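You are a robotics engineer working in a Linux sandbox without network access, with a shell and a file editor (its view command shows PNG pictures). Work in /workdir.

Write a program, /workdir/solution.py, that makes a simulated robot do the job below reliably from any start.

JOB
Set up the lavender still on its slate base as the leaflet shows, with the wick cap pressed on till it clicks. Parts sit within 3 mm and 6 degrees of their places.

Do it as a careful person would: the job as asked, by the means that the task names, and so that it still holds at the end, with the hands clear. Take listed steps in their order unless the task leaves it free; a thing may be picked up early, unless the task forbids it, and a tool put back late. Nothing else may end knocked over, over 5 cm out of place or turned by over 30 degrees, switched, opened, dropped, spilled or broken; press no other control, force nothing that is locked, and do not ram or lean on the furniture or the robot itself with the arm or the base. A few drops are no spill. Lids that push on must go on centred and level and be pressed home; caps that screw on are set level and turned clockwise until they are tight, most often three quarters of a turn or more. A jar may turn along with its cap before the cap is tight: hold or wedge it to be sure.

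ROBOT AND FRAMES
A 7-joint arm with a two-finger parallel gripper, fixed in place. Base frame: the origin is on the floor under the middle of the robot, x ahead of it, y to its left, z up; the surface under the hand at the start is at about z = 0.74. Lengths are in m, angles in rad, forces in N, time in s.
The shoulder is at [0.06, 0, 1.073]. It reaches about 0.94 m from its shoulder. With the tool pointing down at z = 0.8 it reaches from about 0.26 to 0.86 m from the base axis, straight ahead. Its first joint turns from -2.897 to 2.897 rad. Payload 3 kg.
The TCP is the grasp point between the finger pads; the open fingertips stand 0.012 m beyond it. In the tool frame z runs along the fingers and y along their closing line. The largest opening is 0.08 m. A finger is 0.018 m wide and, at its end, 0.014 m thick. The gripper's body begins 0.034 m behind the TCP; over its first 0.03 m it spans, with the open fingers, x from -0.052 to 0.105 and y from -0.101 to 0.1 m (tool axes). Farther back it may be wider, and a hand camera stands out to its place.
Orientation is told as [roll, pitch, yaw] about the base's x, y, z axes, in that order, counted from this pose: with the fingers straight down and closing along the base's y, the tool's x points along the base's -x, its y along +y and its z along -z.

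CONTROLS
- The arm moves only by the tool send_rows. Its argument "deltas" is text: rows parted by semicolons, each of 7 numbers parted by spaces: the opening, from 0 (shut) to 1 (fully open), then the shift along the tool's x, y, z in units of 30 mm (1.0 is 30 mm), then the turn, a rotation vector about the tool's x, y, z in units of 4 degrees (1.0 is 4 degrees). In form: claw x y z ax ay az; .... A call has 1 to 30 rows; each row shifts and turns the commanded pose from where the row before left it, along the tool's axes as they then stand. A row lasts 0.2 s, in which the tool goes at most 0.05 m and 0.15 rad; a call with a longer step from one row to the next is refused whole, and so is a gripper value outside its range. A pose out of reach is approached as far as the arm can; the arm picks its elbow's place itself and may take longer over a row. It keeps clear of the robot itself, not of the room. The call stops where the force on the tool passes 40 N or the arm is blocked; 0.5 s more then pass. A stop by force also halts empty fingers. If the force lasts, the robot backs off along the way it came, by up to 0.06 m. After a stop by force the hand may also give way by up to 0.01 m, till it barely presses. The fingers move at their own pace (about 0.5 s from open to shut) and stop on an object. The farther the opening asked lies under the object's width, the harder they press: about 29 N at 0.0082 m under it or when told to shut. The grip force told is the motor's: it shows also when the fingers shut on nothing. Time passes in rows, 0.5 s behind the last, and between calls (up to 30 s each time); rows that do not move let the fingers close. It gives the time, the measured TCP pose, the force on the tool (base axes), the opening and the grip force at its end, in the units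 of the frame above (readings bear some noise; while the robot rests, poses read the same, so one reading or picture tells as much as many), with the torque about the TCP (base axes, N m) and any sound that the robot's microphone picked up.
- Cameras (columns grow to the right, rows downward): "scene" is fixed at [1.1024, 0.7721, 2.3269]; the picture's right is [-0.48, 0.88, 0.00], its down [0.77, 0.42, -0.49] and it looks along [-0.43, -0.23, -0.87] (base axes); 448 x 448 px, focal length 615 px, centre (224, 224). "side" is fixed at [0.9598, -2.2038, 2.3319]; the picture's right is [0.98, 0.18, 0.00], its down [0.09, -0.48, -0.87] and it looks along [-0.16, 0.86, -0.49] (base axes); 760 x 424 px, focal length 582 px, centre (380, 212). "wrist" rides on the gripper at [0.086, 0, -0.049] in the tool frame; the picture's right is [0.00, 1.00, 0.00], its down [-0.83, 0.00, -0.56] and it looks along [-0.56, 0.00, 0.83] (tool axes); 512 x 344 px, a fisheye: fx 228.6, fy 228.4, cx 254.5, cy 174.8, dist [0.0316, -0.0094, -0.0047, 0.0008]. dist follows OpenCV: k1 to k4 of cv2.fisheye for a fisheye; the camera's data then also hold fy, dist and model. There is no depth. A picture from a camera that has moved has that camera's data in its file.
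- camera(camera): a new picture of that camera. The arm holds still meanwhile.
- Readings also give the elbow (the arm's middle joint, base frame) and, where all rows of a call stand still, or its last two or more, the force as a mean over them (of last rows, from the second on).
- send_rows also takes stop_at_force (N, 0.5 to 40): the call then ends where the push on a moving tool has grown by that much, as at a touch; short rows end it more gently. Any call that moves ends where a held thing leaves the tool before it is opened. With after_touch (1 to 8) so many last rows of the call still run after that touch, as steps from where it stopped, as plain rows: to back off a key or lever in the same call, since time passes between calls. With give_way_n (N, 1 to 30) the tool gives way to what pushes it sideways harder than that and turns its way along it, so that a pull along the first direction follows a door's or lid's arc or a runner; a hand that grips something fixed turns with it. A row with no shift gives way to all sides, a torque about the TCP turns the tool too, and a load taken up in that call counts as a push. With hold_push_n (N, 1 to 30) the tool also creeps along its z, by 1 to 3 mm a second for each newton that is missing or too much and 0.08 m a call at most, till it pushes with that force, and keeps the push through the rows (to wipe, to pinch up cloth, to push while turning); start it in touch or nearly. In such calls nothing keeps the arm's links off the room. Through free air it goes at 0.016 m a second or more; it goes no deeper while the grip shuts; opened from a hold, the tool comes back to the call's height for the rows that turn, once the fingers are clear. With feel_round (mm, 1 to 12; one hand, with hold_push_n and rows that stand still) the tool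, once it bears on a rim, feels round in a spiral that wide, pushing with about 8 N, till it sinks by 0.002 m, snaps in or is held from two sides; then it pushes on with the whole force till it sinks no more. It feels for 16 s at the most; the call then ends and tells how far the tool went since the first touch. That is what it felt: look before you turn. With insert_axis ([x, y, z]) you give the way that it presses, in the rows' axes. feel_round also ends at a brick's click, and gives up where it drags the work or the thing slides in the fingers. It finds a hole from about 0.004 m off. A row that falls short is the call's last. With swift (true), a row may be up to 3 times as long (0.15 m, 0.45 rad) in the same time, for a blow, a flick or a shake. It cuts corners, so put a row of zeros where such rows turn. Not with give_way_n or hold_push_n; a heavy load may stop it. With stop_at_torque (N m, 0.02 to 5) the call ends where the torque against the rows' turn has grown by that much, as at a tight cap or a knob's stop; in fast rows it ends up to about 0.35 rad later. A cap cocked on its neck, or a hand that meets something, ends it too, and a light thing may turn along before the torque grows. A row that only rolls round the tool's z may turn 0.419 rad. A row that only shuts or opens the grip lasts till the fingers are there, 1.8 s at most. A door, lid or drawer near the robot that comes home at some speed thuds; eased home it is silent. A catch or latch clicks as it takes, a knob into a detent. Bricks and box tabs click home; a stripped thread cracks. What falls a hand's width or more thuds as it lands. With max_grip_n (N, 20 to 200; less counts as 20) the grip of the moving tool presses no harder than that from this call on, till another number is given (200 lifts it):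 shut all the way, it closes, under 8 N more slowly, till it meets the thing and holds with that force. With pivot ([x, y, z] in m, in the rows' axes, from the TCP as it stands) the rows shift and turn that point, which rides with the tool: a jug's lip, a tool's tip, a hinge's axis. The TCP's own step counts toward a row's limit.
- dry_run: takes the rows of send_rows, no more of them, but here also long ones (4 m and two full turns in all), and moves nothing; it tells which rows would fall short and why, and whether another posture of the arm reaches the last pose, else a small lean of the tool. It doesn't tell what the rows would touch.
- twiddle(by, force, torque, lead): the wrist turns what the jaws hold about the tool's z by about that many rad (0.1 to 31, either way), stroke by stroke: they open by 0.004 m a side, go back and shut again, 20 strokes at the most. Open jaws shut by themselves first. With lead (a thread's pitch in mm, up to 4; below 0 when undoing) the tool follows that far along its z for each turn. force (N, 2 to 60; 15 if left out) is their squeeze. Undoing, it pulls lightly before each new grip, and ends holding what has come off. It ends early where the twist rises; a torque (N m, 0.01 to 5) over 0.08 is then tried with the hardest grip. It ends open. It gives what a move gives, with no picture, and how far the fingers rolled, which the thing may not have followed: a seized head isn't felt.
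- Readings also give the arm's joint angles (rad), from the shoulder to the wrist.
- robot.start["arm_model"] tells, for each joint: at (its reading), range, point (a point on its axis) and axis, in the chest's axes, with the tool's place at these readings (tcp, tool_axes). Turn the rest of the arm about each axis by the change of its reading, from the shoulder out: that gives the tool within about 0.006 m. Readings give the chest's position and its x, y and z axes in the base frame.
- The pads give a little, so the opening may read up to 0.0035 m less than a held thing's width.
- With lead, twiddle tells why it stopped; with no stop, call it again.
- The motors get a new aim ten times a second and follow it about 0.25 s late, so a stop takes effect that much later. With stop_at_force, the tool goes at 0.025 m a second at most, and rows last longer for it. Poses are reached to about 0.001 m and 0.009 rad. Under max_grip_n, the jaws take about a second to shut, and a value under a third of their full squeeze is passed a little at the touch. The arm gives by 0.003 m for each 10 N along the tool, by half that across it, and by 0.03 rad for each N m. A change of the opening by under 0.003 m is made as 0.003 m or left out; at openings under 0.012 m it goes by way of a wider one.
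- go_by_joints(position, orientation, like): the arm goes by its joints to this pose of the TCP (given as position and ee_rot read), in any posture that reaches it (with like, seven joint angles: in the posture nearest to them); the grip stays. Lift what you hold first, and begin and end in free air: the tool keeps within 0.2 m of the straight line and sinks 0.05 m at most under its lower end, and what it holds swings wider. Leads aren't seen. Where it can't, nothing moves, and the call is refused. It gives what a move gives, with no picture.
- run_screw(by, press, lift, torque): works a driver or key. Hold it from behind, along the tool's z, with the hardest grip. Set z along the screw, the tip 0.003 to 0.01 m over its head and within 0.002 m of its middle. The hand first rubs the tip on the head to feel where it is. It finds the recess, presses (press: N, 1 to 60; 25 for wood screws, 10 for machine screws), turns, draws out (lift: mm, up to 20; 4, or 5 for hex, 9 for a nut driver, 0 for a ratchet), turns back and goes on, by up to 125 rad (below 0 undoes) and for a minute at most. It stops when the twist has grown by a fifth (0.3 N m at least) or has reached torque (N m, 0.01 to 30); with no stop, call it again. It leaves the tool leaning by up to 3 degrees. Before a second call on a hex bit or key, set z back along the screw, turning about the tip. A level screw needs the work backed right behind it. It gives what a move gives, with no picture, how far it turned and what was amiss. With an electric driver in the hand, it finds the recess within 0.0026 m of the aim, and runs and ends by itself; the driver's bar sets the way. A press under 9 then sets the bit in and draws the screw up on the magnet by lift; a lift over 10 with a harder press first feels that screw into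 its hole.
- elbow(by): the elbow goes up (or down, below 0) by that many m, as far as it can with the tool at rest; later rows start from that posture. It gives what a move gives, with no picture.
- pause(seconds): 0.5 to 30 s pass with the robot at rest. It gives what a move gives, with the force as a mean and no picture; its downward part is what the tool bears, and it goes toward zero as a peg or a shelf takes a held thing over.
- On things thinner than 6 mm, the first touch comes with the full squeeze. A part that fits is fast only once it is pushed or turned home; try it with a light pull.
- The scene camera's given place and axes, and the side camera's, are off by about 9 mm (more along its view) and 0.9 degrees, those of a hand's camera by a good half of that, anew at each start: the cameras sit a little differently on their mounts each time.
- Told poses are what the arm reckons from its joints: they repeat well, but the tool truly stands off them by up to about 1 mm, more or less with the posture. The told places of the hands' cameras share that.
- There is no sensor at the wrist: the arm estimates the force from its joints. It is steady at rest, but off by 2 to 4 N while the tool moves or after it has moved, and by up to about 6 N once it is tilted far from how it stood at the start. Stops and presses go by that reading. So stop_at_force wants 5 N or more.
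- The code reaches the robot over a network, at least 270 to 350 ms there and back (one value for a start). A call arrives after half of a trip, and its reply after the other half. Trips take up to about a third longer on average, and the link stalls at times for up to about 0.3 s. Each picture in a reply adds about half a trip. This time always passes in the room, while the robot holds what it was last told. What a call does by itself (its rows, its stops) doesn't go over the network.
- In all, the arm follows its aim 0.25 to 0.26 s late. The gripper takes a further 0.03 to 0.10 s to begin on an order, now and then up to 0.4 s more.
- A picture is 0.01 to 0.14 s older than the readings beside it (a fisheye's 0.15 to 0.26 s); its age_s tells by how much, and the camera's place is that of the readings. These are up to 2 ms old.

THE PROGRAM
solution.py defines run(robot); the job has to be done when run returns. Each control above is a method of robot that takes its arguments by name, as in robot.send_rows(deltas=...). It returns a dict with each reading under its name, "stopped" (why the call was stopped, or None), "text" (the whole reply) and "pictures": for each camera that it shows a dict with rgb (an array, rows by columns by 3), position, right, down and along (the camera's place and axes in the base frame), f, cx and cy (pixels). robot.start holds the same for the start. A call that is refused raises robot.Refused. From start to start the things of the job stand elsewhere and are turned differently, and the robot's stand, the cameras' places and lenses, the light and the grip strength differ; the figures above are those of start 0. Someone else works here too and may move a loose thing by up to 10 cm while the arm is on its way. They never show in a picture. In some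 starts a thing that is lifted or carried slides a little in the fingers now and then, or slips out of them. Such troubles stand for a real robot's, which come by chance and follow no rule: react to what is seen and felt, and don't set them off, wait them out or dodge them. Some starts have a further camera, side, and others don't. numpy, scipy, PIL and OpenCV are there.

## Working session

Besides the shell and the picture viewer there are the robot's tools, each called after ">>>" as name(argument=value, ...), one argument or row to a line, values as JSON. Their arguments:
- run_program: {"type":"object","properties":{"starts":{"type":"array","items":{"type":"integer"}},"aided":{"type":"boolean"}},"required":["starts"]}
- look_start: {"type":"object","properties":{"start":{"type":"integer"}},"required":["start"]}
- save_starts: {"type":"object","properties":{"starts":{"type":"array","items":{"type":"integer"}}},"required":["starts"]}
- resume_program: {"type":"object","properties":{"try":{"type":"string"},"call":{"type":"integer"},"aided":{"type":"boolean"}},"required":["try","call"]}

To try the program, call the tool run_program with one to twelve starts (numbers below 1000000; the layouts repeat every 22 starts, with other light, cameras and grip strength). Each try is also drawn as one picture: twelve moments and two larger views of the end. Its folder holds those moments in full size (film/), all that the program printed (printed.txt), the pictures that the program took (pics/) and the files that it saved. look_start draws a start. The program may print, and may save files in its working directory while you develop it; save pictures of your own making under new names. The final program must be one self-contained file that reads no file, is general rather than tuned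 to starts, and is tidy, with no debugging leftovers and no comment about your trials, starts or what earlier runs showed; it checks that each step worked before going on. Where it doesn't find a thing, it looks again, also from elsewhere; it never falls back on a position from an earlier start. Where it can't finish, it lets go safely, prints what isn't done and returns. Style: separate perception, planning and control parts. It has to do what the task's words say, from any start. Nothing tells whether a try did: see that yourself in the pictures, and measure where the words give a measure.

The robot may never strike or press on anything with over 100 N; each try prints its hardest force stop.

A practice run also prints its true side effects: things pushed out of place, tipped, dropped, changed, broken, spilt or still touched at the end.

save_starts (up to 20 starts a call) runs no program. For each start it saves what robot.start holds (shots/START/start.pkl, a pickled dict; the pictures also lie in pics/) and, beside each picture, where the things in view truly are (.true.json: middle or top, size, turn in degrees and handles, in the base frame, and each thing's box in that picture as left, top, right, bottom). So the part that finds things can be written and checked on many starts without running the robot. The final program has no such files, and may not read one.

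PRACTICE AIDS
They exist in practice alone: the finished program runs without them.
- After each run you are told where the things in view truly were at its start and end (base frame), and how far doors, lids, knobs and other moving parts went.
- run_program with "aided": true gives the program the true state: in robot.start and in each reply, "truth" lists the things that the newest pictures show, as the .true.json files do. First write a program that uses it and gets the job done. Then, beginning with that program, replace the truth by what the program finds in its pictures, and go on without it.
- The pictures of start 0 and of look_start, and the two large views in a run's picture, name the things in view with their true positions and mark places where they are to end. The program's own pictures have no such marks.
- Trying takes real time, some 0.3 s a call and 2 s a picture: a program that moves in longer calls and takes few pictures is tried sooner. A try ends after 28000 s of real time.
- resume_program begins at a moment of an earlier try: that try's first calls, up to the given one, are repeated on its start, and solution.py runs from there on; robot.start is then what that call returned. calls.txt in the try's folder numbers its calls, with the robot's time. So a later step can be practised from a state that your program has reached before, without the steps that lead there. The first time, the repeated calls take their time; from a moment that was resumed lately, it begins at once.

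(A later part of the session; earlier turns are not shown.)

```bash
cd /workdir/dev/src; cat c4_scene.py d1_plan.py
```

```text
ON_TABLE = [2 * MM, 2 * MM, 0, 0, 0, 0.005]
IN_SEAT = [2 * MM, 2 * MM, 0.3 * MM, 0.005, 0.005, 0.05]
IN_HAND = [2 * MM, MM, 2 * MM, 0.02, 0.03, 0.04]
ANY_WAY = [4 * MM, 4 * MM, 4 * MM, 0.12, 0.12, 0.12]
SITS_WELL = 0.8
CLOSE_BY = 0.09
FLAT_TOP = 18 * MM


def fit_freely(body, views, others, reach=6 * MM):
    """Fits a body that may have shifted and tilted a little in any way."""
    guess, _ = search(body, views, shifts_within(reach, 1.5 * MM, rise=reach), others)
    return refine(guess, views, ANY_WAY, others, reaches=(5, 4, 3, 2, 1.5, 1.5))


def fit_load(load, view):
    """Where the view shows the load, which may have slid or turned between the pads."""
    local = copy.copy(view)
    local.tool, local.camera = np.eye(4), inverse(view.tool) @ view.camera
    down = -upward(view.tool)
    along_pads = grid(np.arange(-9, 9.1, 0.7), [0], np.arange(-4, 12.1, 0.7)).reshape(-1, 3) * MM
    frames = [tip(pitch) @ load.frame for pitch in np.radians([0, -4, 4, -8, 8])]
    if load.shape is RING:
        frames += [load.frame @ spin(turn) for turn in np.radians([-4, -2, 2, 4])]
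    guesses = [search(Body(load.shape, frame), [local], along_pads)[0] for frame in frames]
    guesses += [search(load, [local], np.outer(np.arange(*depths, 0.5), down) * MM)[0]
                for depths in ((1.5, 12), (12, 24))]

    def weighed(guess):
        """The fit's merit falls with how unusual such a slide is."""
        body, shown = refine(guess, [local], IN_HAND, reaches=(3, 3, 2, 2, 1.5, 1.5))
        slide = body.frame @ inverse(load.frame)
        shift = slide[:3, 3] / MM
        drop, aside = shift @ down, abs(np.cross(shift, down)[1])
        doubt = (0.03 * (guess is not load) + 0.002 * abs(drop) + 0.02 * max(-drop, 0)
                 + 0.008 * aside + 0.008 * abs(np.degrees(rotvec_of(slide)[1])))
        return body, 0.6 * shown + 0.4 * search(body, [local], np.zeros((1, 3)))[1] - doubt

    fits = [weighed(guess) for guess in (load, *guesses)]
    body, merit = best_of(fits)
    moves = apply(body.frame, load.shape.hull) - apply(load.frame, load.shape.hull)
    dev_note("load", held=load, kept=fits[0][1], merit=merit, slid=body.frame @ inverse(load.frame), most=np.abs(moves).max() * 1000)  # DEV
    return body if np.abs(moves).max() > 1.6 * MM else load


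def misfit(frame, place, shape):
    """How far a part is from its place, as a share of what the job allows."""
    off = inverse(place) @ frame
    yaw = wrapped(yaw_of(off), shape.period) if shape.period else 0
    distance = np.linalg.norm(apply(off, shape.middle) - shape.middle)
    return max(distance / (3 * MM), np.hypot(tilt_of(off), yaw) / np.radians(6))


def in_sight(body, views, others):
    """The views that show enough of the body's outline to judge it by."""
    near = [view for view in nearest_views(views, body, 4)
            if np.linalg.norm(view.eye - body.middle) < 0.5]
    return [view for view in near if Outline(view, body, others).outer.sum() > 30]


def rests_of(shape):
    """The shape in each way that it may come to rest, on the table or on something flat."""
    if shape is LEG:
        standing = [laid_out(LEG).frame]
    else:
        standing = [upright(height * UP) for height in (0, FLAT_TOP) if shape is not PIPE]
    lying = [raised(rest, height) for rest in shape.fallen_rests() for height in (0, FLAT_TOP)]
    return [Body(shape, frame) for frame in standing + lying]


def stray_fits(volume, views, shape, others, seeds):
    """Fits for a part that may have fallen or been moved. `seeds` are frames worth trying."""
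    flat = [body for body in others if body.shape in (SLATE, RACK)]
    taken = [body for body in others if body.shape not in (SLATE, RACK, RING, STAND)]
    bodies = [Body(shape, frame) for frame in seeds]
    for rest in rests_of(shape):
        is_raised = rest.footprint[0, 2] > 5 * MM
        bodies += [body for body in volume.candidates(rest, 30, taken)
                   if any(base.covers(body.middle[None])[0] for base in flat) == is_raised][:3]
    fits = sorted((weigh(body, views, others) for body in bodies), key=lambda fit: -fit[1])
    for body, _ in fits[:3]:
        near = nearest_views(views, body, 4)
        if len(near) > 1:
            leaning, shown = fit_freely(body, near, others)
            fits.append((leaning, shown * np.sqrt(colour_share(leaning, near, others)) - 0.08))
    return fits


class Scene:
    """What is known of the things on the table. Placed parts count from the slate."""

    def __init__(self, steps):
        self.steps, self.slate, self.ground = steps, None, None
        self.fixtures, self.loose, self.placed = [], [], {}
        self.rack_holes, self.last_rests, self.leads = [], {}, []

    @property
    def level(self):
        return self.slate.frame[2, 3] if self.slate else TABLE_LEVEL

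    def built(self, *without):
        return [Body(part.shape, self.slate.frame @ part.frame)
                for name, part in self.placed.items() if name not in without]

    def bodies(self, *without):
        """All that is known, except these loose bodies and the parts placed in these steps."""
        known = [self.slate, *self.fixtures, *self.loose, *self.built(*without)]
        return [body for body in known if body not in (None, *without)]

    def near(self, frame, *without):
        """The bodies that may hide something at this pose from a camera above it."""
        return [body for body in self.bodies(*without)
                if level_gap(body.frame, frame) < body.shape.extent + 0.15]

    def loose_near(self, body):
        """The loose body that now stands for this one."""
        return min((other for other in self.loose if other.shape is body.shape),
                   key=lambda other: gap(other.frame, body.frame))

    def missing(self):
        """The steps whose parts are neither in their places nor known to lie about."""
        stock, missing = Counter(body.shape for body in self.loose), []
        for step in self.steps:
            stock[step.shape] -= step.name not in self.placed
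            if step.name not in self.placed and stock[step.shape] < 0:
                missing.append(step)
        return missing

    def open_steps(self, shape):
        """The steps for parts of this shape whose places are empty and ready."""
        return [step for step in self.steps if step.shape is shape and step.name not in self.placed
                and all(name in self.placed for name in step.supports)]

    def empty_holders(self, shape):
        """The frames at which a part that can't stand by itself can be put away."""
        holders = {LEG: self.rack_holes,
                   PIPE: [body.frame for body in self.fixtures if body.shape is STAND]}
        return [frame for frame in holders.get(shape, [])
                if not any(body.stands and gap(body.frame, frame) < 10 * MM for body in self.loose)]

    def seat(self, step):
        """The step's place, moved along with what it rests on where that stands clearly off."""
        places = {other.name: other.place for other in self.steps}
        offsets = [(self.placed[name].frame - places[name])[:3, 3] * [1, 1, 0]
                   for name in step.supports]
        offset = np.mean(offsets or [np.zeros(3)], 0)
        return shifted(step.place, unit(offset) * max(np.linalg.norm(offset) - 0.7 * MM, 0))

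    def aim(self, step):
        """What a placed part is judged against. The cap centres itself on the burner."""
        return self.seat(step) if step.shape is CAP else step.place

    def take_stock(self, views, middle, reach):
        """Brings all this up to date with views of a stretch of the table. Tells whether
        everything is accounted for; if not, `leads` holds spots that want a closer look."""
        volume, self.leads = ColourVolume(views, middle, reach, self.level), []
        if not self.still_there(self.slate, views):
            slate = find_slate(volume, views)
            if slate is None:
                return False
            self.slate = slate
        self.fixtures = [body for body in self.fixtures
                         if body.shape is RACK or self.still_there(body, views)]
        if not self.fixture(LEAFLET):
            self.fixtures += filter(None, [find_leaflet(volume, views, [self.slate])])
        for step in reversed(self.steps):
            if step.name in self.placed and not self.is_covered(step):
                self.inspect(step, views)
        self.loose = [body for body in self.loose if self.still_there(body, views)]
        if self.ground is None:
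            doubtful = self.find_laid_out(volume, views)
        else:
            doubtful = self.find_strays(volume, views, middle)
        self.leads = [body.middle for body, quality in sorted(doubtful, key=lambda fit: -fit[1])
                      if quality > WORTH_A_LOOK]
        dev_scene(self)  # DEV
        return not self.missing()

    def is_covered(self, step):
        """Whether another placed part rests on this one or stands over it."""
        return any(step.name in other.supports
                   or (level_gap(other.place, step.place) < MM and other.place[2, 3] > step.place[2, 3])
                   for other in self.steps if other.name in self.placed)

    def fixture(self, shape):
        return next((body for body in self.fixtures if body.shape is shape), None)

    def still_there(self, body, views):
        others = self.near(body.frame, body)
        views = in_sight(body, views, others)
        quality = settle(body, views, 3 * MM, others)[1] if len(views) > 1 else 1.0
        if quality < 0.5: dev_note("doubt", shape=_names()[body.shape], body=body, quality=quality)  # DEV
        return quality > PLAUSIBLE

    def inspect(self, step, views):
        """Measures a placed part. One that sits badly counts as loose again if it can be
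        taken off; one that isn't there counts as missing."""
        part = Body(step.shape, self.slate.frame @ self.placed[step.name].frame)
        others = self.near(part.frame, step.name)
        views = in_sight(part, views, others)
        if len(views) < 2:
            return
        (seated, seated_shown), (free, free_shown) = (refine(part, views, IN_SEAT, others),
                                                      fit_freely(part, views, others))
        seen = free if free_shown > seated_shown + 0.1 else seated
        off = misfit(seen.frame, self.slate.frame @ self.aim(step), step.shape)
        dev_note("inspect", name=step.name, seated_shown=seated_shown, free_shown=free_shown, off=off, part=inverse(self.slate.frame @ step.place) @ seen.frame)  # DEV
        if max(seated_shown, free_shown) < 0.25:
            del self.placed[step.name]
        elif off > SITS_WELL and not step.drop:
            del self.placed[step.name]
            self.loose.append(seen)
        else:
            frame = shifted(part.frame, seen.middle - part.middle)
            self.placed[step.name] = Body(step.shape, inverse(self.slate.frame) @ frame)

    def set_stand(self, frame):
        self.fixtures = [body for body in self.fixtures if body.shape is not STAND]
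        self.fixtures.append(Body(STAND, frame))

    def find_laid_out(self, volume, views):
        """Looks for the parts as they stand at the start. Gives the doubtful fits."""
        wanted = [PIPE_IN_STAND if step.shape is PIPE else step.shape for step in self.missing()]
        found, doubtful = find_parts(volume, views, wanted, self.bodies())
        for body in found:
            if body.shape is PIPE_IN_STAND:
                self.set_stand(body.frame)
                body = Body(PIPE, body.frame)
            self.loose.append(body)
        if not self.missing():
            self.rack_holes = [body.frame for body in self.loose if body.shape is LEG]
            legs = np.array(self.rack_holes)[:, :2, 3]
            x, y = np.linalg.svd(legs - legs.mean(0))[2][0]
            self.fixtures.append(Body(RACK, upright((*legs.mean(0), self.level), np.arctan2(y, x))))
            self.ground = np.array([body.middle[:2] for body in (self.slate, *self.loose)])
        return doubtful

    def find_strays(self, volume, views, middle):
        """Looks for the missing parts, wherever and however they lie. Only a fit near the
        middle of the views is taken; gives the others."""
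        doubtful = []
        for shape in [step.shape for step in self.missing()]:
            places = [(step, self.slate.frame @ step.place) for step in self.open_steps(shape)]
            seeds = [place for _, place in places] + self.last_rests.get(shape, [])
            if shape is PIPE:
                taken = [body for body in self.bodies() if body.shape is not STAND]
                for body in find_parts(volume, views, [PIPE_IN_STAND], taken)[0]:
                    self.set_stand(body.frame)
                    seeds.append(body.frame)
            fits = stray_fits(volume, views, shape, self.bodies(), seeds)
            body, quality = best_of(fits)
            dev_note("stray", shape=_names()[shape], body=body, quality=quality, middle=np.array(middle))  # DEV
            if quality < SURE or np.linalg.norm(body.middle[:2] - middle[:2]) > CLOSE_BY:
                doubtful += fits
                continue
            for step, place in places:
                if misfit(body.frame, place, shape) < (2 if step.drop else SITS_WELL):
                    self.placed[step.name] = Body(shape, inverse(self.slate.frame) @ body.frame)
                    break
            else:
                self.loose.append(body)
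        return doubtful

# ======================================================================================
# Planning
# ======================================================================================

DOWN = np.diag([-1.0, 1.0, -1.0, 1.0])
LOOK_HEIGHT = 60 * MM


class Arm:
    """The arm's kinematics, with the elbow kept up."""

    def __init__(self, start):
        model = start["arm_model"]
        chest = np.array(start["chest position"])
        self.rest, self.limits = np.array(model["at"]), np.array(model["range"])
        self.points, self.axes = np.array(model["point"]) + chest, unit(np.array(model["axis"]))
        self.tool = pose(np.array(model["tcp"]) + chest,
                         Rotation.from_matrix(np.array(model["tool_axes"]).T).as_rotvec())
        self.shoulder = self.points[0] * [1, 1, 0]

    def forward(self, angles):
        """For rows of joint angles: the tool's pose, and each joint's point and axis."""
        frames = np.tile(np.eye(4), (len(angles), 1, 1))
        points, axes = [], []
        for point, axis, change in zip(self.points, self.axes, (angles - self.rest).T):
            points.append(frames[:, :3, :3] @ point + frames[:, :3, 3])
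            axes.append(frames[:, :3, :3] @ axis)
            turn = np.tile(np.eye(4), (len(angles), 1, 1))
            turn[:, :3, :3] = Rotation.from_rotvec(change[:, None] * axis).as_matrix()
            turn[:, :3, 3] = point - turn[:, :3, :3] @ point
            frames = frames @ turn
        return frames @ self.tool, np.stack(points, 1), np.stack(axes, 1)

    def solve(self, tools):
        """For each pose of the tool: how awkward it is (infinite: out of reach), and each
        joint's point and axis."""
        tools = np.array(tools)
        polar = np.array([self.polar(tool) for tool in tools])
        angles = np.tile([0, 0.4, 0, 1.9, 0, 0.9, 0.0], (len(tools), 1))
        angles[:, 0], angles[:, 6] = polar[:, 0], -polar[:, 3]
        for _ in range(20):
            reached, points, axes = self.forward(angles)
            turns = Rotation.from_matrix(tools[:, :3, :3] @ reached[:, :3, :3].swapaxes(1, 2))
            errors = np.c_[tools[:, :3, 3] - reached[:, :3, 3], 0.3 * turns.as_rotvec()]
            rates = np.concatenate([np.cross(axes, reached[:, None, :3, 3] - points), 0.3 * axes], 2)
            rates[:, 2] = 0
            steps = np.linalg.solve(rates @ rates.swapaxes(1, 2) + 2e-4 * np.eye(7),
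                                    rates @ errors[..., None])[..., 0]
            angles += steps / np.maximum(np.abs(steps).max(1, keepdims=True) / 0.3, 1)
        low, high = self.limits.T + [[0.3], [-0.3]]
        low[3], low[5] = 0.62, 0.22
        slack = np.minimum(angles - low, high - angles) * [1, 1, 1, 0.8, 1, 1.5, 1]
        awkward = (np.maximum(1 - slack / 0.4, 0) ** 2).sum(1)
        feasible = (slack.min(1) > 0) & (np.linalg.norm(errors, axis=1) < MM)
        return np.where(feasible, awkward, np.inf), np.concatenate([points, axes], 2)

    def wrist_drift(self, tool, angles):
        """How far the wrist is, at these angles, from where `solve` would have it."""
        return np.linalg.norm(self.forward(np.array([angles]))[1][0, 5] - self.solve([tool])[1][0, 5, :3])

    def polar(self, tool):
        """A pose as azimuth and distance from the shoulder, height, twist of the wrist and
        two angles of lean. Between two poses the wrist can follow these straight."""
        x, y, height = tool[:3, 3] - self.shoulder
        azimuth, yaw = np.arctan2(y, x), yaw_of(tool @ DOWN)
        middle = -self.limits[6].mean()
        lean = rotvec_of(spin(-yaw) @ tool @ DOWN)
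        twist = middle + wrapped(yaw - azimuth - middle)
        return np.array([azimuth, np.hypot(x, y), height, twist, *lean[:2]])

    def tool_at(self, azimuth, distance, height, twist=0.0, roll=0.0, pitch=0.0):
        position = self.shoulder + distance * heading(azimuth) + height * UP
        return upright(position, azimuth + twist) @ pose(rotvec=(roll, pitch, 0)) @ DOWN


@dataclass
class Grip:
    """The tool's pose in a part's frame, the part's width there, and the way (tool axes)
    by which the open hand leaves it."""

    tool: np.ndarray
    width: float
    way: np.ndarray
    cost: float = 0.0

    @property
    def opening(self):
        return self.width + 14 * MM

    def backed_off(self, tool, distance=LOOK_HEIGHT):
        return tool @ pose(distance * self.way)


@dataclass
class Transfer:
    """A body, a grip on it and the frame to bring it to. `turn` is the one of the body's
    symmetries that suits the grip; `step` is None if the body is only set aside."""

    body: Body
    turn: np.ndarray
    grip: Grip
    target: np.ndarray
    cost: float
    step: "Step" = None

    def tool(self, body):
        return body.frame @ self.turn @ self.grip.tool


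class Planner:
    """Finds grips and routes that keep the hand, the arm and the load off the bodies."""

    FAR = 30 * MM

    def __init__(self, arm, level, bodies):
        self.arm, self.level = arm, level
        clouds = [body.cloud() for body in bodies] + [np.zeros((1, 3))]
        self.obstacles = cKDTree(np.concatenate(clouds))

    def clearance(self, points, within=FAR):
        """The table's top is known more exactly than the bodies, so it may be closer."""
        nearest = self.obstacles.query(points, distance_upper_bound=within)[0].min()
        return min(nearest, points[:, 2].min() - self.level + 1.5 * MM, within)

    def cylinder_clearance(self, first, second, radius):
        middle, axis = (first + second) / 2, unit(second - first)
        half = np.linalg.norm(second - first) / 2
        near = self.obstacles.query_ball_point(middle, np.hypot(half, radius) + self.FAR)
        points = self.obstacles.data[near] - middle
        beyond = [np.abs(points @ axis) - half, np.linalg.norm(np.cross(points, axis), axis=1) - radius]
        lowest = min(first[2], second[2]) - radius * np.linalg.norm(axis[:2])
        return np.hypot(*np.maximum(beyond, 0)).min(initial=min(self.FAR, lowest - self.level))

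    def arm_clearance(self, tool, joints):
        """The forearm and the wrist count as cylinders; they bulge to the left."""
        points, axes = joints[:, :3], joints[:, 3:]
        wrist, left = points[5], axes[5]
        waist = wrist - 0.2 * axes[4]
        top, crossing, flange = apply(tool, np.outer((-0.29, -0.21, -0.10), UP))
        cylinders = [(points[3], waist, 62 * MM), (waist + 0.03 * left, wrist + 0.08 * left, 48 * MM),
                     (wrist - 0.046 * left, wrist + 0.125 * left, 54 * MM),
                     (wrist, crossing, 50 * MM), (top, flange, 47 * MM)]
        return min(self.cylinder_clearance(*cylinder) for cylinder in cylinders)

    def lean_costs(self, tools):
        """A quick first judgement of poses by how the hand leans."""
        lean = np.arccos(np.clip(-tools[..., 2, 2], -1, 1))
        lowest = (tools[..., 2, :3] @ PALM.hull.T).min(-1) + tools[..., 2, 3]
        return np.where((lean < 1.35) & (lowest > self.level + 3.5 * MM),
                        3.5 * lean + 2 * np.abs(tools[..., 2, 1]), np.inf)

    def stance_costs(self, tools, grip, costs, limit):
        """Adds to these costs what it takes to reach each pose and to stand there."""
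        costs = np.where(costs < limit, costs, np.inf)
        hopeful = np.flatnonzero(np.isfinite(costs))
        if not len(hopeful):
            return costs
        awkward, joints = self.arm.solve(tools[hopeful])
        costs[hopeful] += np.maximum(awkward, self.arm.solve(grip.backed_off(tools[hopeful]))[0])
        sweep = np.array([0, 20 * MM, 40 * MM])[:, None, None] * grip.way
        tips = (finger_cloud(grip.opening) + sweep).reshape(-1, 3)
        least, ample = np.array([[2.4, 5, 5], [8, 20, 30]]) * MM
        for index, posture in zip(hopeful, joints):
            if costs[index] < limit:
                tool = tools[index]
                gaps = np.array([self.clearance(apply(tool, tips), 10 * MM),
                                 self.clearance(apply(tool, PALM.cloud)),
                                 self.arm_clearance(tool, posture)])
                tight = np.maximum((ample - gaps) / (ample - least), 0)
                costs[index] += np.inf if tight.max() > 1 else (tight ** 2) @ [0.7, 1.5, 1.0]
        return np.where(costs < limit, costs, np.inf)

    def transfer(self, body, grips, targets, target_costs=0.0):
        """The best way to bring the body to one of these frames. None if there is none."""
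        turns, holds = body.shape.symmetries(), np.array([grip.tool for grip in grips])[:, None]
        takes, sets = body.frame @ turns @ holds, targets @ holds
        take_costs = self.lean_costs(takes) + [[grip.cost] for grip in grips]
        set_costs = self.lean_costs(sets) + target_costs
        bounds = take_costs.min(1) + set_costs.min(1)
        best, least = None, np.inf
        for index in np.argsort(bounds):
            if bounds[index] >= least:
                break
            grip = grips[index]
            taking = self.stance_costs(takes[index], grip, take_costs[index],
                                       least - set_costs[index].min())
            if np.isinf(taking.min()):
                continue
            setting = self.stance_costs(sets[index], grip, set_costs[index], least - taking.min())
            first, last = (np.array([self.arm.polar(tool)[3] if np.isfinite(cost) else 0
                                     for tool, cost in zip(tools[index], costs)])
                           for tools, costs in ((takes, taking), (sets, setting)))
            costs = taking[:, None] + setting + 0.05 * abs(first[:, None] - last) + 0.02 * abs(last)
            if costs.min() < least:
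                least = costs.min()
                take, target = np.unravel_index(costs.argmin(), costs.shape)
                best = Transfer(body, turns[take], grip, targets[target], least)
        return best

    def free_spots(self, ground, room, count=6):
        """Spots within these corners of the table that have this room round them."""
        spots = grid(*[np.arange(-0.2, 1, 0.02)] * 2).reshape(-1, 2)
        spots = spots[Delaunay(0.85 * ground + 0.15 * ground.mean(0)).find_simplex(spots) >= 0]
        rooms = cKDTree(self.obstacles.data[:, :2]).query(spots)[0]
        merits = np.minimum(rooms, room + 0.08) - 0.15 * abs(np.linalg.norm(spots, axis=1) - 0.62)
        chosen = []
        for index in np.argsort(-merits):
            if rooms[index] > room and all(np.linalg.norm(spots[index] - at) > 0.08 for at in chosen):
                chosen.append(spots[index])
        return [np.array([*spot, self.level]) for spot in chosen[:count]]

    def route(self, start, goal, opening, load=None):
        """Poses from start to goal: up, across and down, as low as is safe. `load` is a
        body in the tool's frame. None if there is no such route."""
        points = [PALM.cloud, finger_cloud(opening)] + ([load.cloud()] if load else [])
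        points = np.concatenate(points)
        points = points[thinned(points, 7 * MM)]
        first, last = self.arm.polar(start), self.arm.polar(goal)
        heights = max(first[2], last[2]) + np.arange(0, 0.33, 0.03)
        options = sorted(itertools.product(heights, (0, 0.04, 0.08, 0.14, 0.22)), key=sum)
        for height, drawn_in in [(0, 0), *options]:
            corners = np.array([first, first, last, last])
            corners[1:3, 2] = np.maximum(corners[1:3, 2], height)
            corners[1:3, 1] = np.minimum(corners[1:3, 1], corners[:, 1].max() - drawn_in)
            path = self.paced(corners)
            if self.is_clear(path, points):
                return path
        return None

    def paced(self, corners):
        """The poses along these polar corners, a row's step apart, slow at the ends."""
        scales = np.array([corners[:, 1].max(), 1, 1, 0.36, 0.36, 0.36])
        reach = np.r_[0, np.cumsum(np.linalg.norm(np.diff(corners, axis=0) * scales, axis=1) + 1e-9)]
        marks = [0.0]
        while marks[-1] < reach[-1]:
            marks.append(marks[-1] + min(36 * MM, 10 * MM + 0.6 * marks[-1],
                                         5 * MM + 0.4 * (reach[-1] - marks[-1])))
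        marks = np.array(marks[1:]) * reach[-1] / marks[-1]
        return [self.arm.tool_at(*place) for place in
                np.stack([np.interp(marks, reach, column) for column in corners.T], 1)]

    def is_clear(self, path, points):
        for tool in path:
            needed = min(25 * MM, 4 * MM + 0.3 * min(gap(tool, path[0]), gap(tool, path[-1])))
            if self.clearance(apply(tool, points), needed) < needed:
                return False
        awkward, joints = self.arm.solve(path)
        reachable = np.isfinite(awkward)
        return (reachable[reachable.argmax() + 2:-2].all() and reachable[-3:].any()
                and all(self.arm_clearance(*both) > 5 * MM for both in zip(path, joints)))


def finger_cloud(opening):
    return np.concatenate([finger.cloud() for finger in fingers(np.eye(4), opening)])


LOOK_HEIGHT = 60 * MM
```

```bash
cd /workdir/dev/src; cat d2_parts.py d3_choice.py e1_hand.py
```

```text
def upward(tool):
    """The direction between the open fingers that is nearest to the part's axis."""
    return unit(tool[2, :3] * [1, 0, 1])


def top_grips(at, width, yaws=(0,), cost=0.0):
    """Grips at a point (mm), from above or leaning about the closing line. A leaning hand
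    takes hold higher, so that the fingertips reach no lower."""
    grips = []
    for yaw, pitch in itertools.product(np.radians(yaws), np.radians(range(-40, 41, 8))):
        dip = 12 * (np.cos(pitch) - 1) + 10 * abs(np.sin(pitch))
        tool = upright((np.array(at) + dip * UP) * MM, yaw) @ tip(pitch) @ DOWN
        grips.append(Grip(tool, width * MM, upward(tool), cost))
    return grips


def wall_grips(radius, height, width, angles):
    return [grip for angle in angles
            for grip in top_grips(radius * heading(np.radians(angle)) + height * UP, width,
                                  (angle + 90, angle - 90), abs(angle - angles[0]) / 60)]


def pipe_grips():
    """Grips on the slanting stretch of the pipe, rolled round it and leaning along it."""
    along, leans, grips = unit(np.array([145, 0, -55.0])), np.radians(range(-56, 57, 8)), []
    for offset, width in ((0, 18), (-10, 18), (10, 18), (-36, 10), (-46, 10), (38, 10), (56, 10)):
        at = (np.array([-5, 0, 84.4]) + offset * along) * MM
        for roll, pitch, yaw in itertools.product(leans, leans, (0, np.pi)):
            tool = pose(at, roll * along) @ tip(pitch) @ spin(yaw) @ DOWN
            grips.append(Grip(tool, width * MM, upward(tool), abs(offset) / 35))
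    return grips


# Where a part that has fallen over can be held: point (mm), width (mm), yaws of the hand.
SIDE_HOLDS = {
    BURNER: [((0, 0, 12), 40, [0])],
    BEAKER: [((0, 0, 32), 40, [0]), ((0, 0, 12), 40, [0])],
    CAP: [((0, 0, 10), 26, [0])],
    LEG: [((0, 0, 55), 14, [0]), ((0, 0, 44), 14, [0])],
    BOILER: [((0, 0, 68), 56, [0])],
    BUCKET: [((0, 48.9, 63), 4, [0, 180])],
    COLUMN: [((0, 0, 42), 56, [0]), ((0, 0, 20), 56, [0])],
    CARTRIDGE: [((0, 0, 10), 44, [0])],
    HEAD: [((0, 0, 54), 19, [0]), ((0, 0, 23), 60, [0])],
    COIL: [((0, 0, 77), 19, range(0, 360, 30))],
    PIPE: [((72.5, 0, 42), 10, [90, 270]), ((-72.5, 0, 94), 10, [90, 270])],
}


@functools.cache
def side_grips(shape):
    """Grips from all round the closing line at which the hand itself clears the part. The
    pads have to reach well past the part's widest line."""
    grips = []
    for at, width, yaws in SIDE_HOLDS.get(shape, []):
        tips = finger_cloud((width + 14) * MM)
        for yaw, pitch, short in itertools.product(np.radians(yaws), np.radians(range(-180, 180, 5)),
                                                   (0, 4, 7, 10, 12.5)):
            tool = upright(np.array(at) * MM, yaw) @ tip(pitch) @ pose(short * MM * UP) @ DOWN
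            if (12 - short) * abs(np.sin(pitch)) + 9 * abs(np.cos(pitch)) > 4.5 and all(
                    np.isinf(shape.tree.query(apply(tool, cloud), distance_upper_bound=gap_)[0]).all()
                    for cloud, gap_ in ((tips, 2.5 * MM), (PALM.cloud, 6 * MM))):
                grips.append(Grip(tool, width * MM, -UP, short / 12))
    return grips


def parking_frames(body, spots):
    """Frames in which the body can be let go on these spots to settle nearer to upright,
    or at least no further from it; each with what it costs."""
    roll = np.arctan2(body.frame[2, 1], -body.frame[2, 0]) * (not body.stands)
    roll = roll * bool(body.shape.period)
    options = []
    for rank, (tilt, margin) in enumerate(body.shape.stable_tilts(roll)):
        if tilt < tilt_of(body.frame) + 0.3 and margin > 0.15:
            options += [(body.shape.resting(tip(tilt + lean) @ spin(roll)), 12 * rank + 9 * abs(lean))
                        for lean in np.radians([0, 10, 20, 30]) if lean < 0.55 * margin]
    return [(upright(spot, yaw) @ rest, cost + 0.1 * index) for index, spot in enumerate(spots)
            for rest, cost in options for yaw in np.radians(range(0, 360, 20))]


@dataclass
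class Step:
    """One part of the still: its place in the slate's frame, how deep it sinks in there,
    how it is held, the parts that it rests on, and how far it has to be let fall."""

    name: str
    shape: Shape
    place: np.ndarray
    depth: float
    grips: list
    supports: tuple
    drop: float = 0.0


def leaflet_steps():
    def step(name, shape, spot, height, depth, grips, *supports, drop=0):
        place = pose((spot + height * UP) * MM)
        return Step(name, shape, place, depth * MM, grips, supports, drop * MM)

    legs = [f"leg {number}" for number in range(1, 7)]
    ring_grips = wall_grips(47.2, 15.5, 7, (30, 10, 50))
    coil_grips = [grip for yaw in range(-165, 181, 15)
                  for grip in top_grips((0, 0, 77), 19, (yaw,), max(0, 1.2 - abs(yaw) / 75))]
    return [
        step("burner", BURNER, FLAME, 18, 4, top_grips((0, 0, 19.5), 40)),
        step("beaker", BEAKER, DROP, 18, 4, top_grips((0, 0, 28), 40)),
        step("wick cap", CAP, FLAME, 40, 7, top_grips((0, 0, 15.5), 26), "burner"),
        *(step(leg, LEG, hole, 7, 11, top_grips((0, 0, 55), 14)) for leg, hole in zip(legs, HOLES)),
        step("flame ring", RING, FLAME, 68, 11, ring_grips, *legs[:3]),
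        step("drop ring", RING, DROP, 68, 11, ring_grips, *legs[3:]),
        step("boiler", BOILER, FLAME, 74, 8, top_grips((0, 0, 73.5), 56), "flame ring"),
        step("bucket", BUCKET, DROP, 74, 8, wall_grips(48.9, 60, 4, (0,)), "drop ring"),
        step("column", COLUMN, FLAME, 139, 9, top_grips((0, 0, 40), 56), "boiler"),
        step("coil", COIL, DROP, 86, 58, coil_grips, "bucket"),
        step("cartridge", CARTRIDGE, FLAME, 153, 38, top_grips((0, 0, 24), 44), "column", drop=29),
        step("head", HEAD, FLAME, 182, 9, top_grips((0, 0, 60), 19), "column"),
        step("pipe", PIPE, 0 * UP, 158, 14, pipe_grips(), "head", "coil"),
    ]


class Strategy:
    """Chooses which part to move next, how to hold it and where to bring it."""

    HARD = 7.0

    def __init__(self, arm, scene):
        self.arm, self.scene = arm, scene

    def planner(self, *without):
        return Planner(self.arm, self.scene.level, self.scene.bodies(*without))

    def grips(self, body):
        usual = next(step.grips for step in self.scene.steps if step.shape is body.shape)
        return usual if tilt_of(body.frame) < 0.3 else usual + side_grips(body.shape)

    def shun(self, transfer):
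        """Makes this grip and those like it less welcome."""
        for grip in self.grips(transfer.body):
            if (gap(grip.tool, transfer.grip.tool) < 15 * MM
                    and angle_between(grip.tool, transfer.grip.tool) < 0.25):
                grip.cost += 2

    def direct(self, steps, bodies):
        """The best transfer of one of these bodies to the place of one of these steps."""
        transfers = []
        for step, body in itertools.product(steps, bodies):
            targets = raised(self.scene.slate.frame @ step.place, step.drop) @ step.shape.turns()
            transfer = self.planner(body).transfer(body, self.grips(body), targets)
            transfers += [replace(transfer, step=step)] if transfer else []
        return min(transfers, key=lambda transfer: transfer.cost, default=None)

    def aside(self, body):
        """The transfer of this body to a holder or a free spot, as near to upright as can be."""
        planner = self.planner(body)
        spots = planner.free_spots(self.scene.ground, body.shape.extent + 15 * MM)
        options = parking_frames(body, spots) + [
            (holder @ turn, 0.0) for holder in self.scene.empty_holders(body.shape)
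            for turn in body.shape.turns()]
        if not options:
            return None
        return planner.transfer(body, self.grips(body), *map(np.array, zip(*options)))

    def part_walled_in(self):
        """A loose part that will be hard to get at once the parts before it are built in."""
        ahead = copy.copy(self.scene)
        ahead.loose, ahead.placed = list(ahead.loose), dict(ahead.placed)
        for step in ahead.steps[:-1]:
            bodies = [body for body in ahead.loose if body.shape is step.shape]
            if step.name in ahead.placed or not bodies:
                continue
            if step.shape is not LEG:
                transfer = Strategy(self.arm, ahead).direct([step], bodies[:1])
                if transfer is None or transfer.cost > self.HARD:
                    return bodies[0]
            ahead.loose.remove(bodies[0])
            ahead.placed[step.name] = Body(step.shape, step.place)
        return None

    def next_transfer(self, step):
        """A fallen part comes first, and may go to any place of its kind. Where no part can go
        straight to its place, it or a neighbour is set aside."""
        bodies = [body for body in self.scene.loose if body.shape is step.shape]
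        if not bodies:
            raise Trouble(f"the {step.name} is missing")
        fallen = [body for body in bodies if not body.stands][:1]
        steps = self.scene.open_steps(step.shape) if fallen else [step]
        wanted = (fallen or bodies)[0]
        nearest = sorted(self.scene.loose, key=lambda body: level_gap(body.frame, wanted.frame))
        return (self.direct(steps, fallen or bodies)
                or next(filter(None, map(self.aside, nearest[:4])), None))


# ======================================================================================
# Control
# ======================================================================================

def straight(start, goal, step, turn=0.1):
    """Poses on the straight way from start to goal, at most `step` and `turn` apart."""
    rotvec = rotvec_of(inverse(start) @ goal)
    count = int(max(gap(start, goal) / step, np.linalg.norm(rotvec) / turn)) + 1
    return [shifted(start @ pose(rotvec=share * rotvec), share * (goal - start)[:3, 3])
            for share in np.arange(1, count + 1) / count]


class Hand:
    """Moves the tool and the fingers. Each move counts from the measured pose, so that a
    series of short moves works off what friction leaves over."""

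    ROW_SHIFT, ROW_TURN, ROWS, SPAN = 30 * MM, np.radians(4), 30, 80 * MM

    def __init__(self, robot):
        self.robot, self.reading = robot, robot.start
        self.asked, self.held_width, self.heard_click = self.width, None, False

    @property
    def tool(self):
        turn = Rotation.from_euler("xyz", self.reading["ee_rot"]).as_rotvec()
        return pose(self.reading["position"], turn) @ DOWN

    @property
    def width(self):
        return self.reading["gripper_width"]

    def send(self, steps, openings=None, **options):
        """Sends steps in the tool's own axes. Tells whether they all ran."""
        rows = [[min(opening / self.SPAN, 1), *step[:3, 3] / self.ROW_SHIFT,
                 *rotvec_of(step) / self.ROW_TURN]
                for step, opening in zip(steps, openings or itertools.repeat(self.asked))]
        for first in range(0, len(rows), self.ROWS):
            text = "; ".join(" ".join(f"{value:.5f}" for value in row)
                             for row in rows[first:first + self.ROWS])
            self.reading = self.robot.send_rows(deltas=text, **options)
            dev_call(self, rows, options)  # DEV
            self.heard_click |= any(word in str(self.reading.get("heard")) for word in ("snap", "click"))
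            if self.held_width and self.width < 0.5 * self.held_width:
                self.held_width = None
                raise Trouble("a part slipped out of the fingers")
            if self.reading["stopped"]:
                return False
        return True

    def follow(self, path, rests=0, **options):
        poses = [self.tool]
        for goal in path:
            poses += straight(poses[-1], goal, 45 * MM, 0.14)
        steps = [inverse(here) @ there for here, there in zip(poses, poses[1:])]
        return self.send(steps + rests * [np.eye(4)], **options)

    def travel(self, path):
        if not self.follow(path, rests=2) or gap(self.tool, path[-1]) > 8 * MM:
            raise Blocked("the arm didn't get to where it was sent")

    def raise_elbow(self):
        self.reading = self.robot.elbow(by=0.1)
        dev_call(self, [], dict(elbow=self.reading["joint angles"]))  # DEV

    def withdraw(self, distance=LOOK_HEIGHT, way=UP):
        """Straight away along this direction, slowly at first."""
        start = self.tool
        clear = shifted(start, min(distance, 18 * MM) * way)
        self.follow(straight(start, clear, 5 * MM)
                    + straight(clear, shifted(start, distance * way), 15 * MM), rests=2)

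    def approach(self, goal, distances, way=UP):
        """Nears the goal by way of these distances from it. Tells whether it touched nothing."""
        return all(self.follow([shifted(goal, distance * way)], stop_at_force=8)
                   for distance in distances)

    def sink(self, depth):
        """Straight down by this depth at most. Tells whether it touched something."""
        path = straight(self.tool, raised(self.tool, -depth), 3 * MM)
        return not self.follow(path, stop_at_force=6)

    def press(self, force, shift=(0, 0, 0), rows=4, **options):
        """Pushes straight down with this force, while it moves sideways by `shift`."""
        axes = self.tool[:3, :3]
        self.send(rows * [pose(np.array(shift) @ axes / rows)], hold_push_n=force,
                  insert_axis=(-UP @ axes).tolist(), **options)

    def set_fingers(self, *openings):
        self.held_width = None
        self.send(len(openings) * [np.eye(4)], openings)
        self.asked = openings[-1]

    def grasp(self, width):
        """Shuts, gently at first. Tells whether a thing of this width is in the fingers."""
        self.set_fingers(width + 6 * MM, width + 2 * MM, 0, 0)
        if max(width - 6 * MM, 0.8 * MM) < self.width < width + 3 * MM:
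            self.held_width = self.width
        return bool(self.held_width)

    def let_go(self, grip):
        """Opens, gently at first, and leaves the way that the grip allows."""
        self.set_fingers(*[self.width + 3.2 * MM] * 2, grip.opening)
        self.withdraw(way=self.tool[:3, :3] @ grip.way)


class Camera:
    """Takes views with the hand camera."""

    def __init__(self, robot, hand):
        self.robot, self.hand = robot, hand
        self.mount, self.table, self.offsets = CAMERA_MOUNT, None, []

    def look(self):
        """The camera's told pose is finer than the tool's, but stands off it by a fixed shift."""
        reply = self.robot.camera(camera="wrist")
        picture = reply["pictures"]["wrist"]
        axes = np.array([picture[key] for key in ("right", "down", "along")]).T
        tool = pose(picture["position"], Rotation.from_matrix(axes).as_rotvec())
        tool = tool @ inverse(CAMERA_MOUNT)
        self.offsets.append((self.hand.tool - tool)[:3, 3])
        view = View(picture, shifted(tool, np.median(self.offsets, 0)), self.hand.width, self.mount)
        if self.table is not None:
            view.odds = colour_odds(view, self.table)
        dev_picture(self, view, reply)  # DEV
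        return view

    def learn_colours(self, views):
        self.table = table_tint(views)
        for view in views:
            view.odds = colour_odds(view, self.table)

    def remount(self, mount, views):
        self.mount = mount
        for view in views:
            view.camera = view.tool @ mount


class Station:
    """The hand, the camera and what is known of the table, for the parts of the job to share."""

    def __init__(self, robot):
        self.hand, self.arm, self.scene = Hand(robot), Arm(robot.start), Scene(leaflet_steps())
        self.camera = Camera(robot, self.hand)

    def planner(self, *without):
        return Planner(self.arm, self.scene.level, self.scene.bodies(*without))

    def route(self, goal, load=None):
        """Routes are planned for a raised elbow, which drifts aside as the arm moves."""
        hand = self.hand
        if load is None and self.arm.wrist_drift(hand.tool, hand.reading["joint angles"]) > 8 * MM:
            hand.raise_elbow()
        return self.planner().route(hand.tool, goal, hand.width, load)

    def go(self, goal, load=None):
        path = self.route(goal, load)
        if path is None:
            raise Blocked("there is no clear route")
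        dev_drop(self, path, load)  # DEV
        self.hand.travel(path)
```

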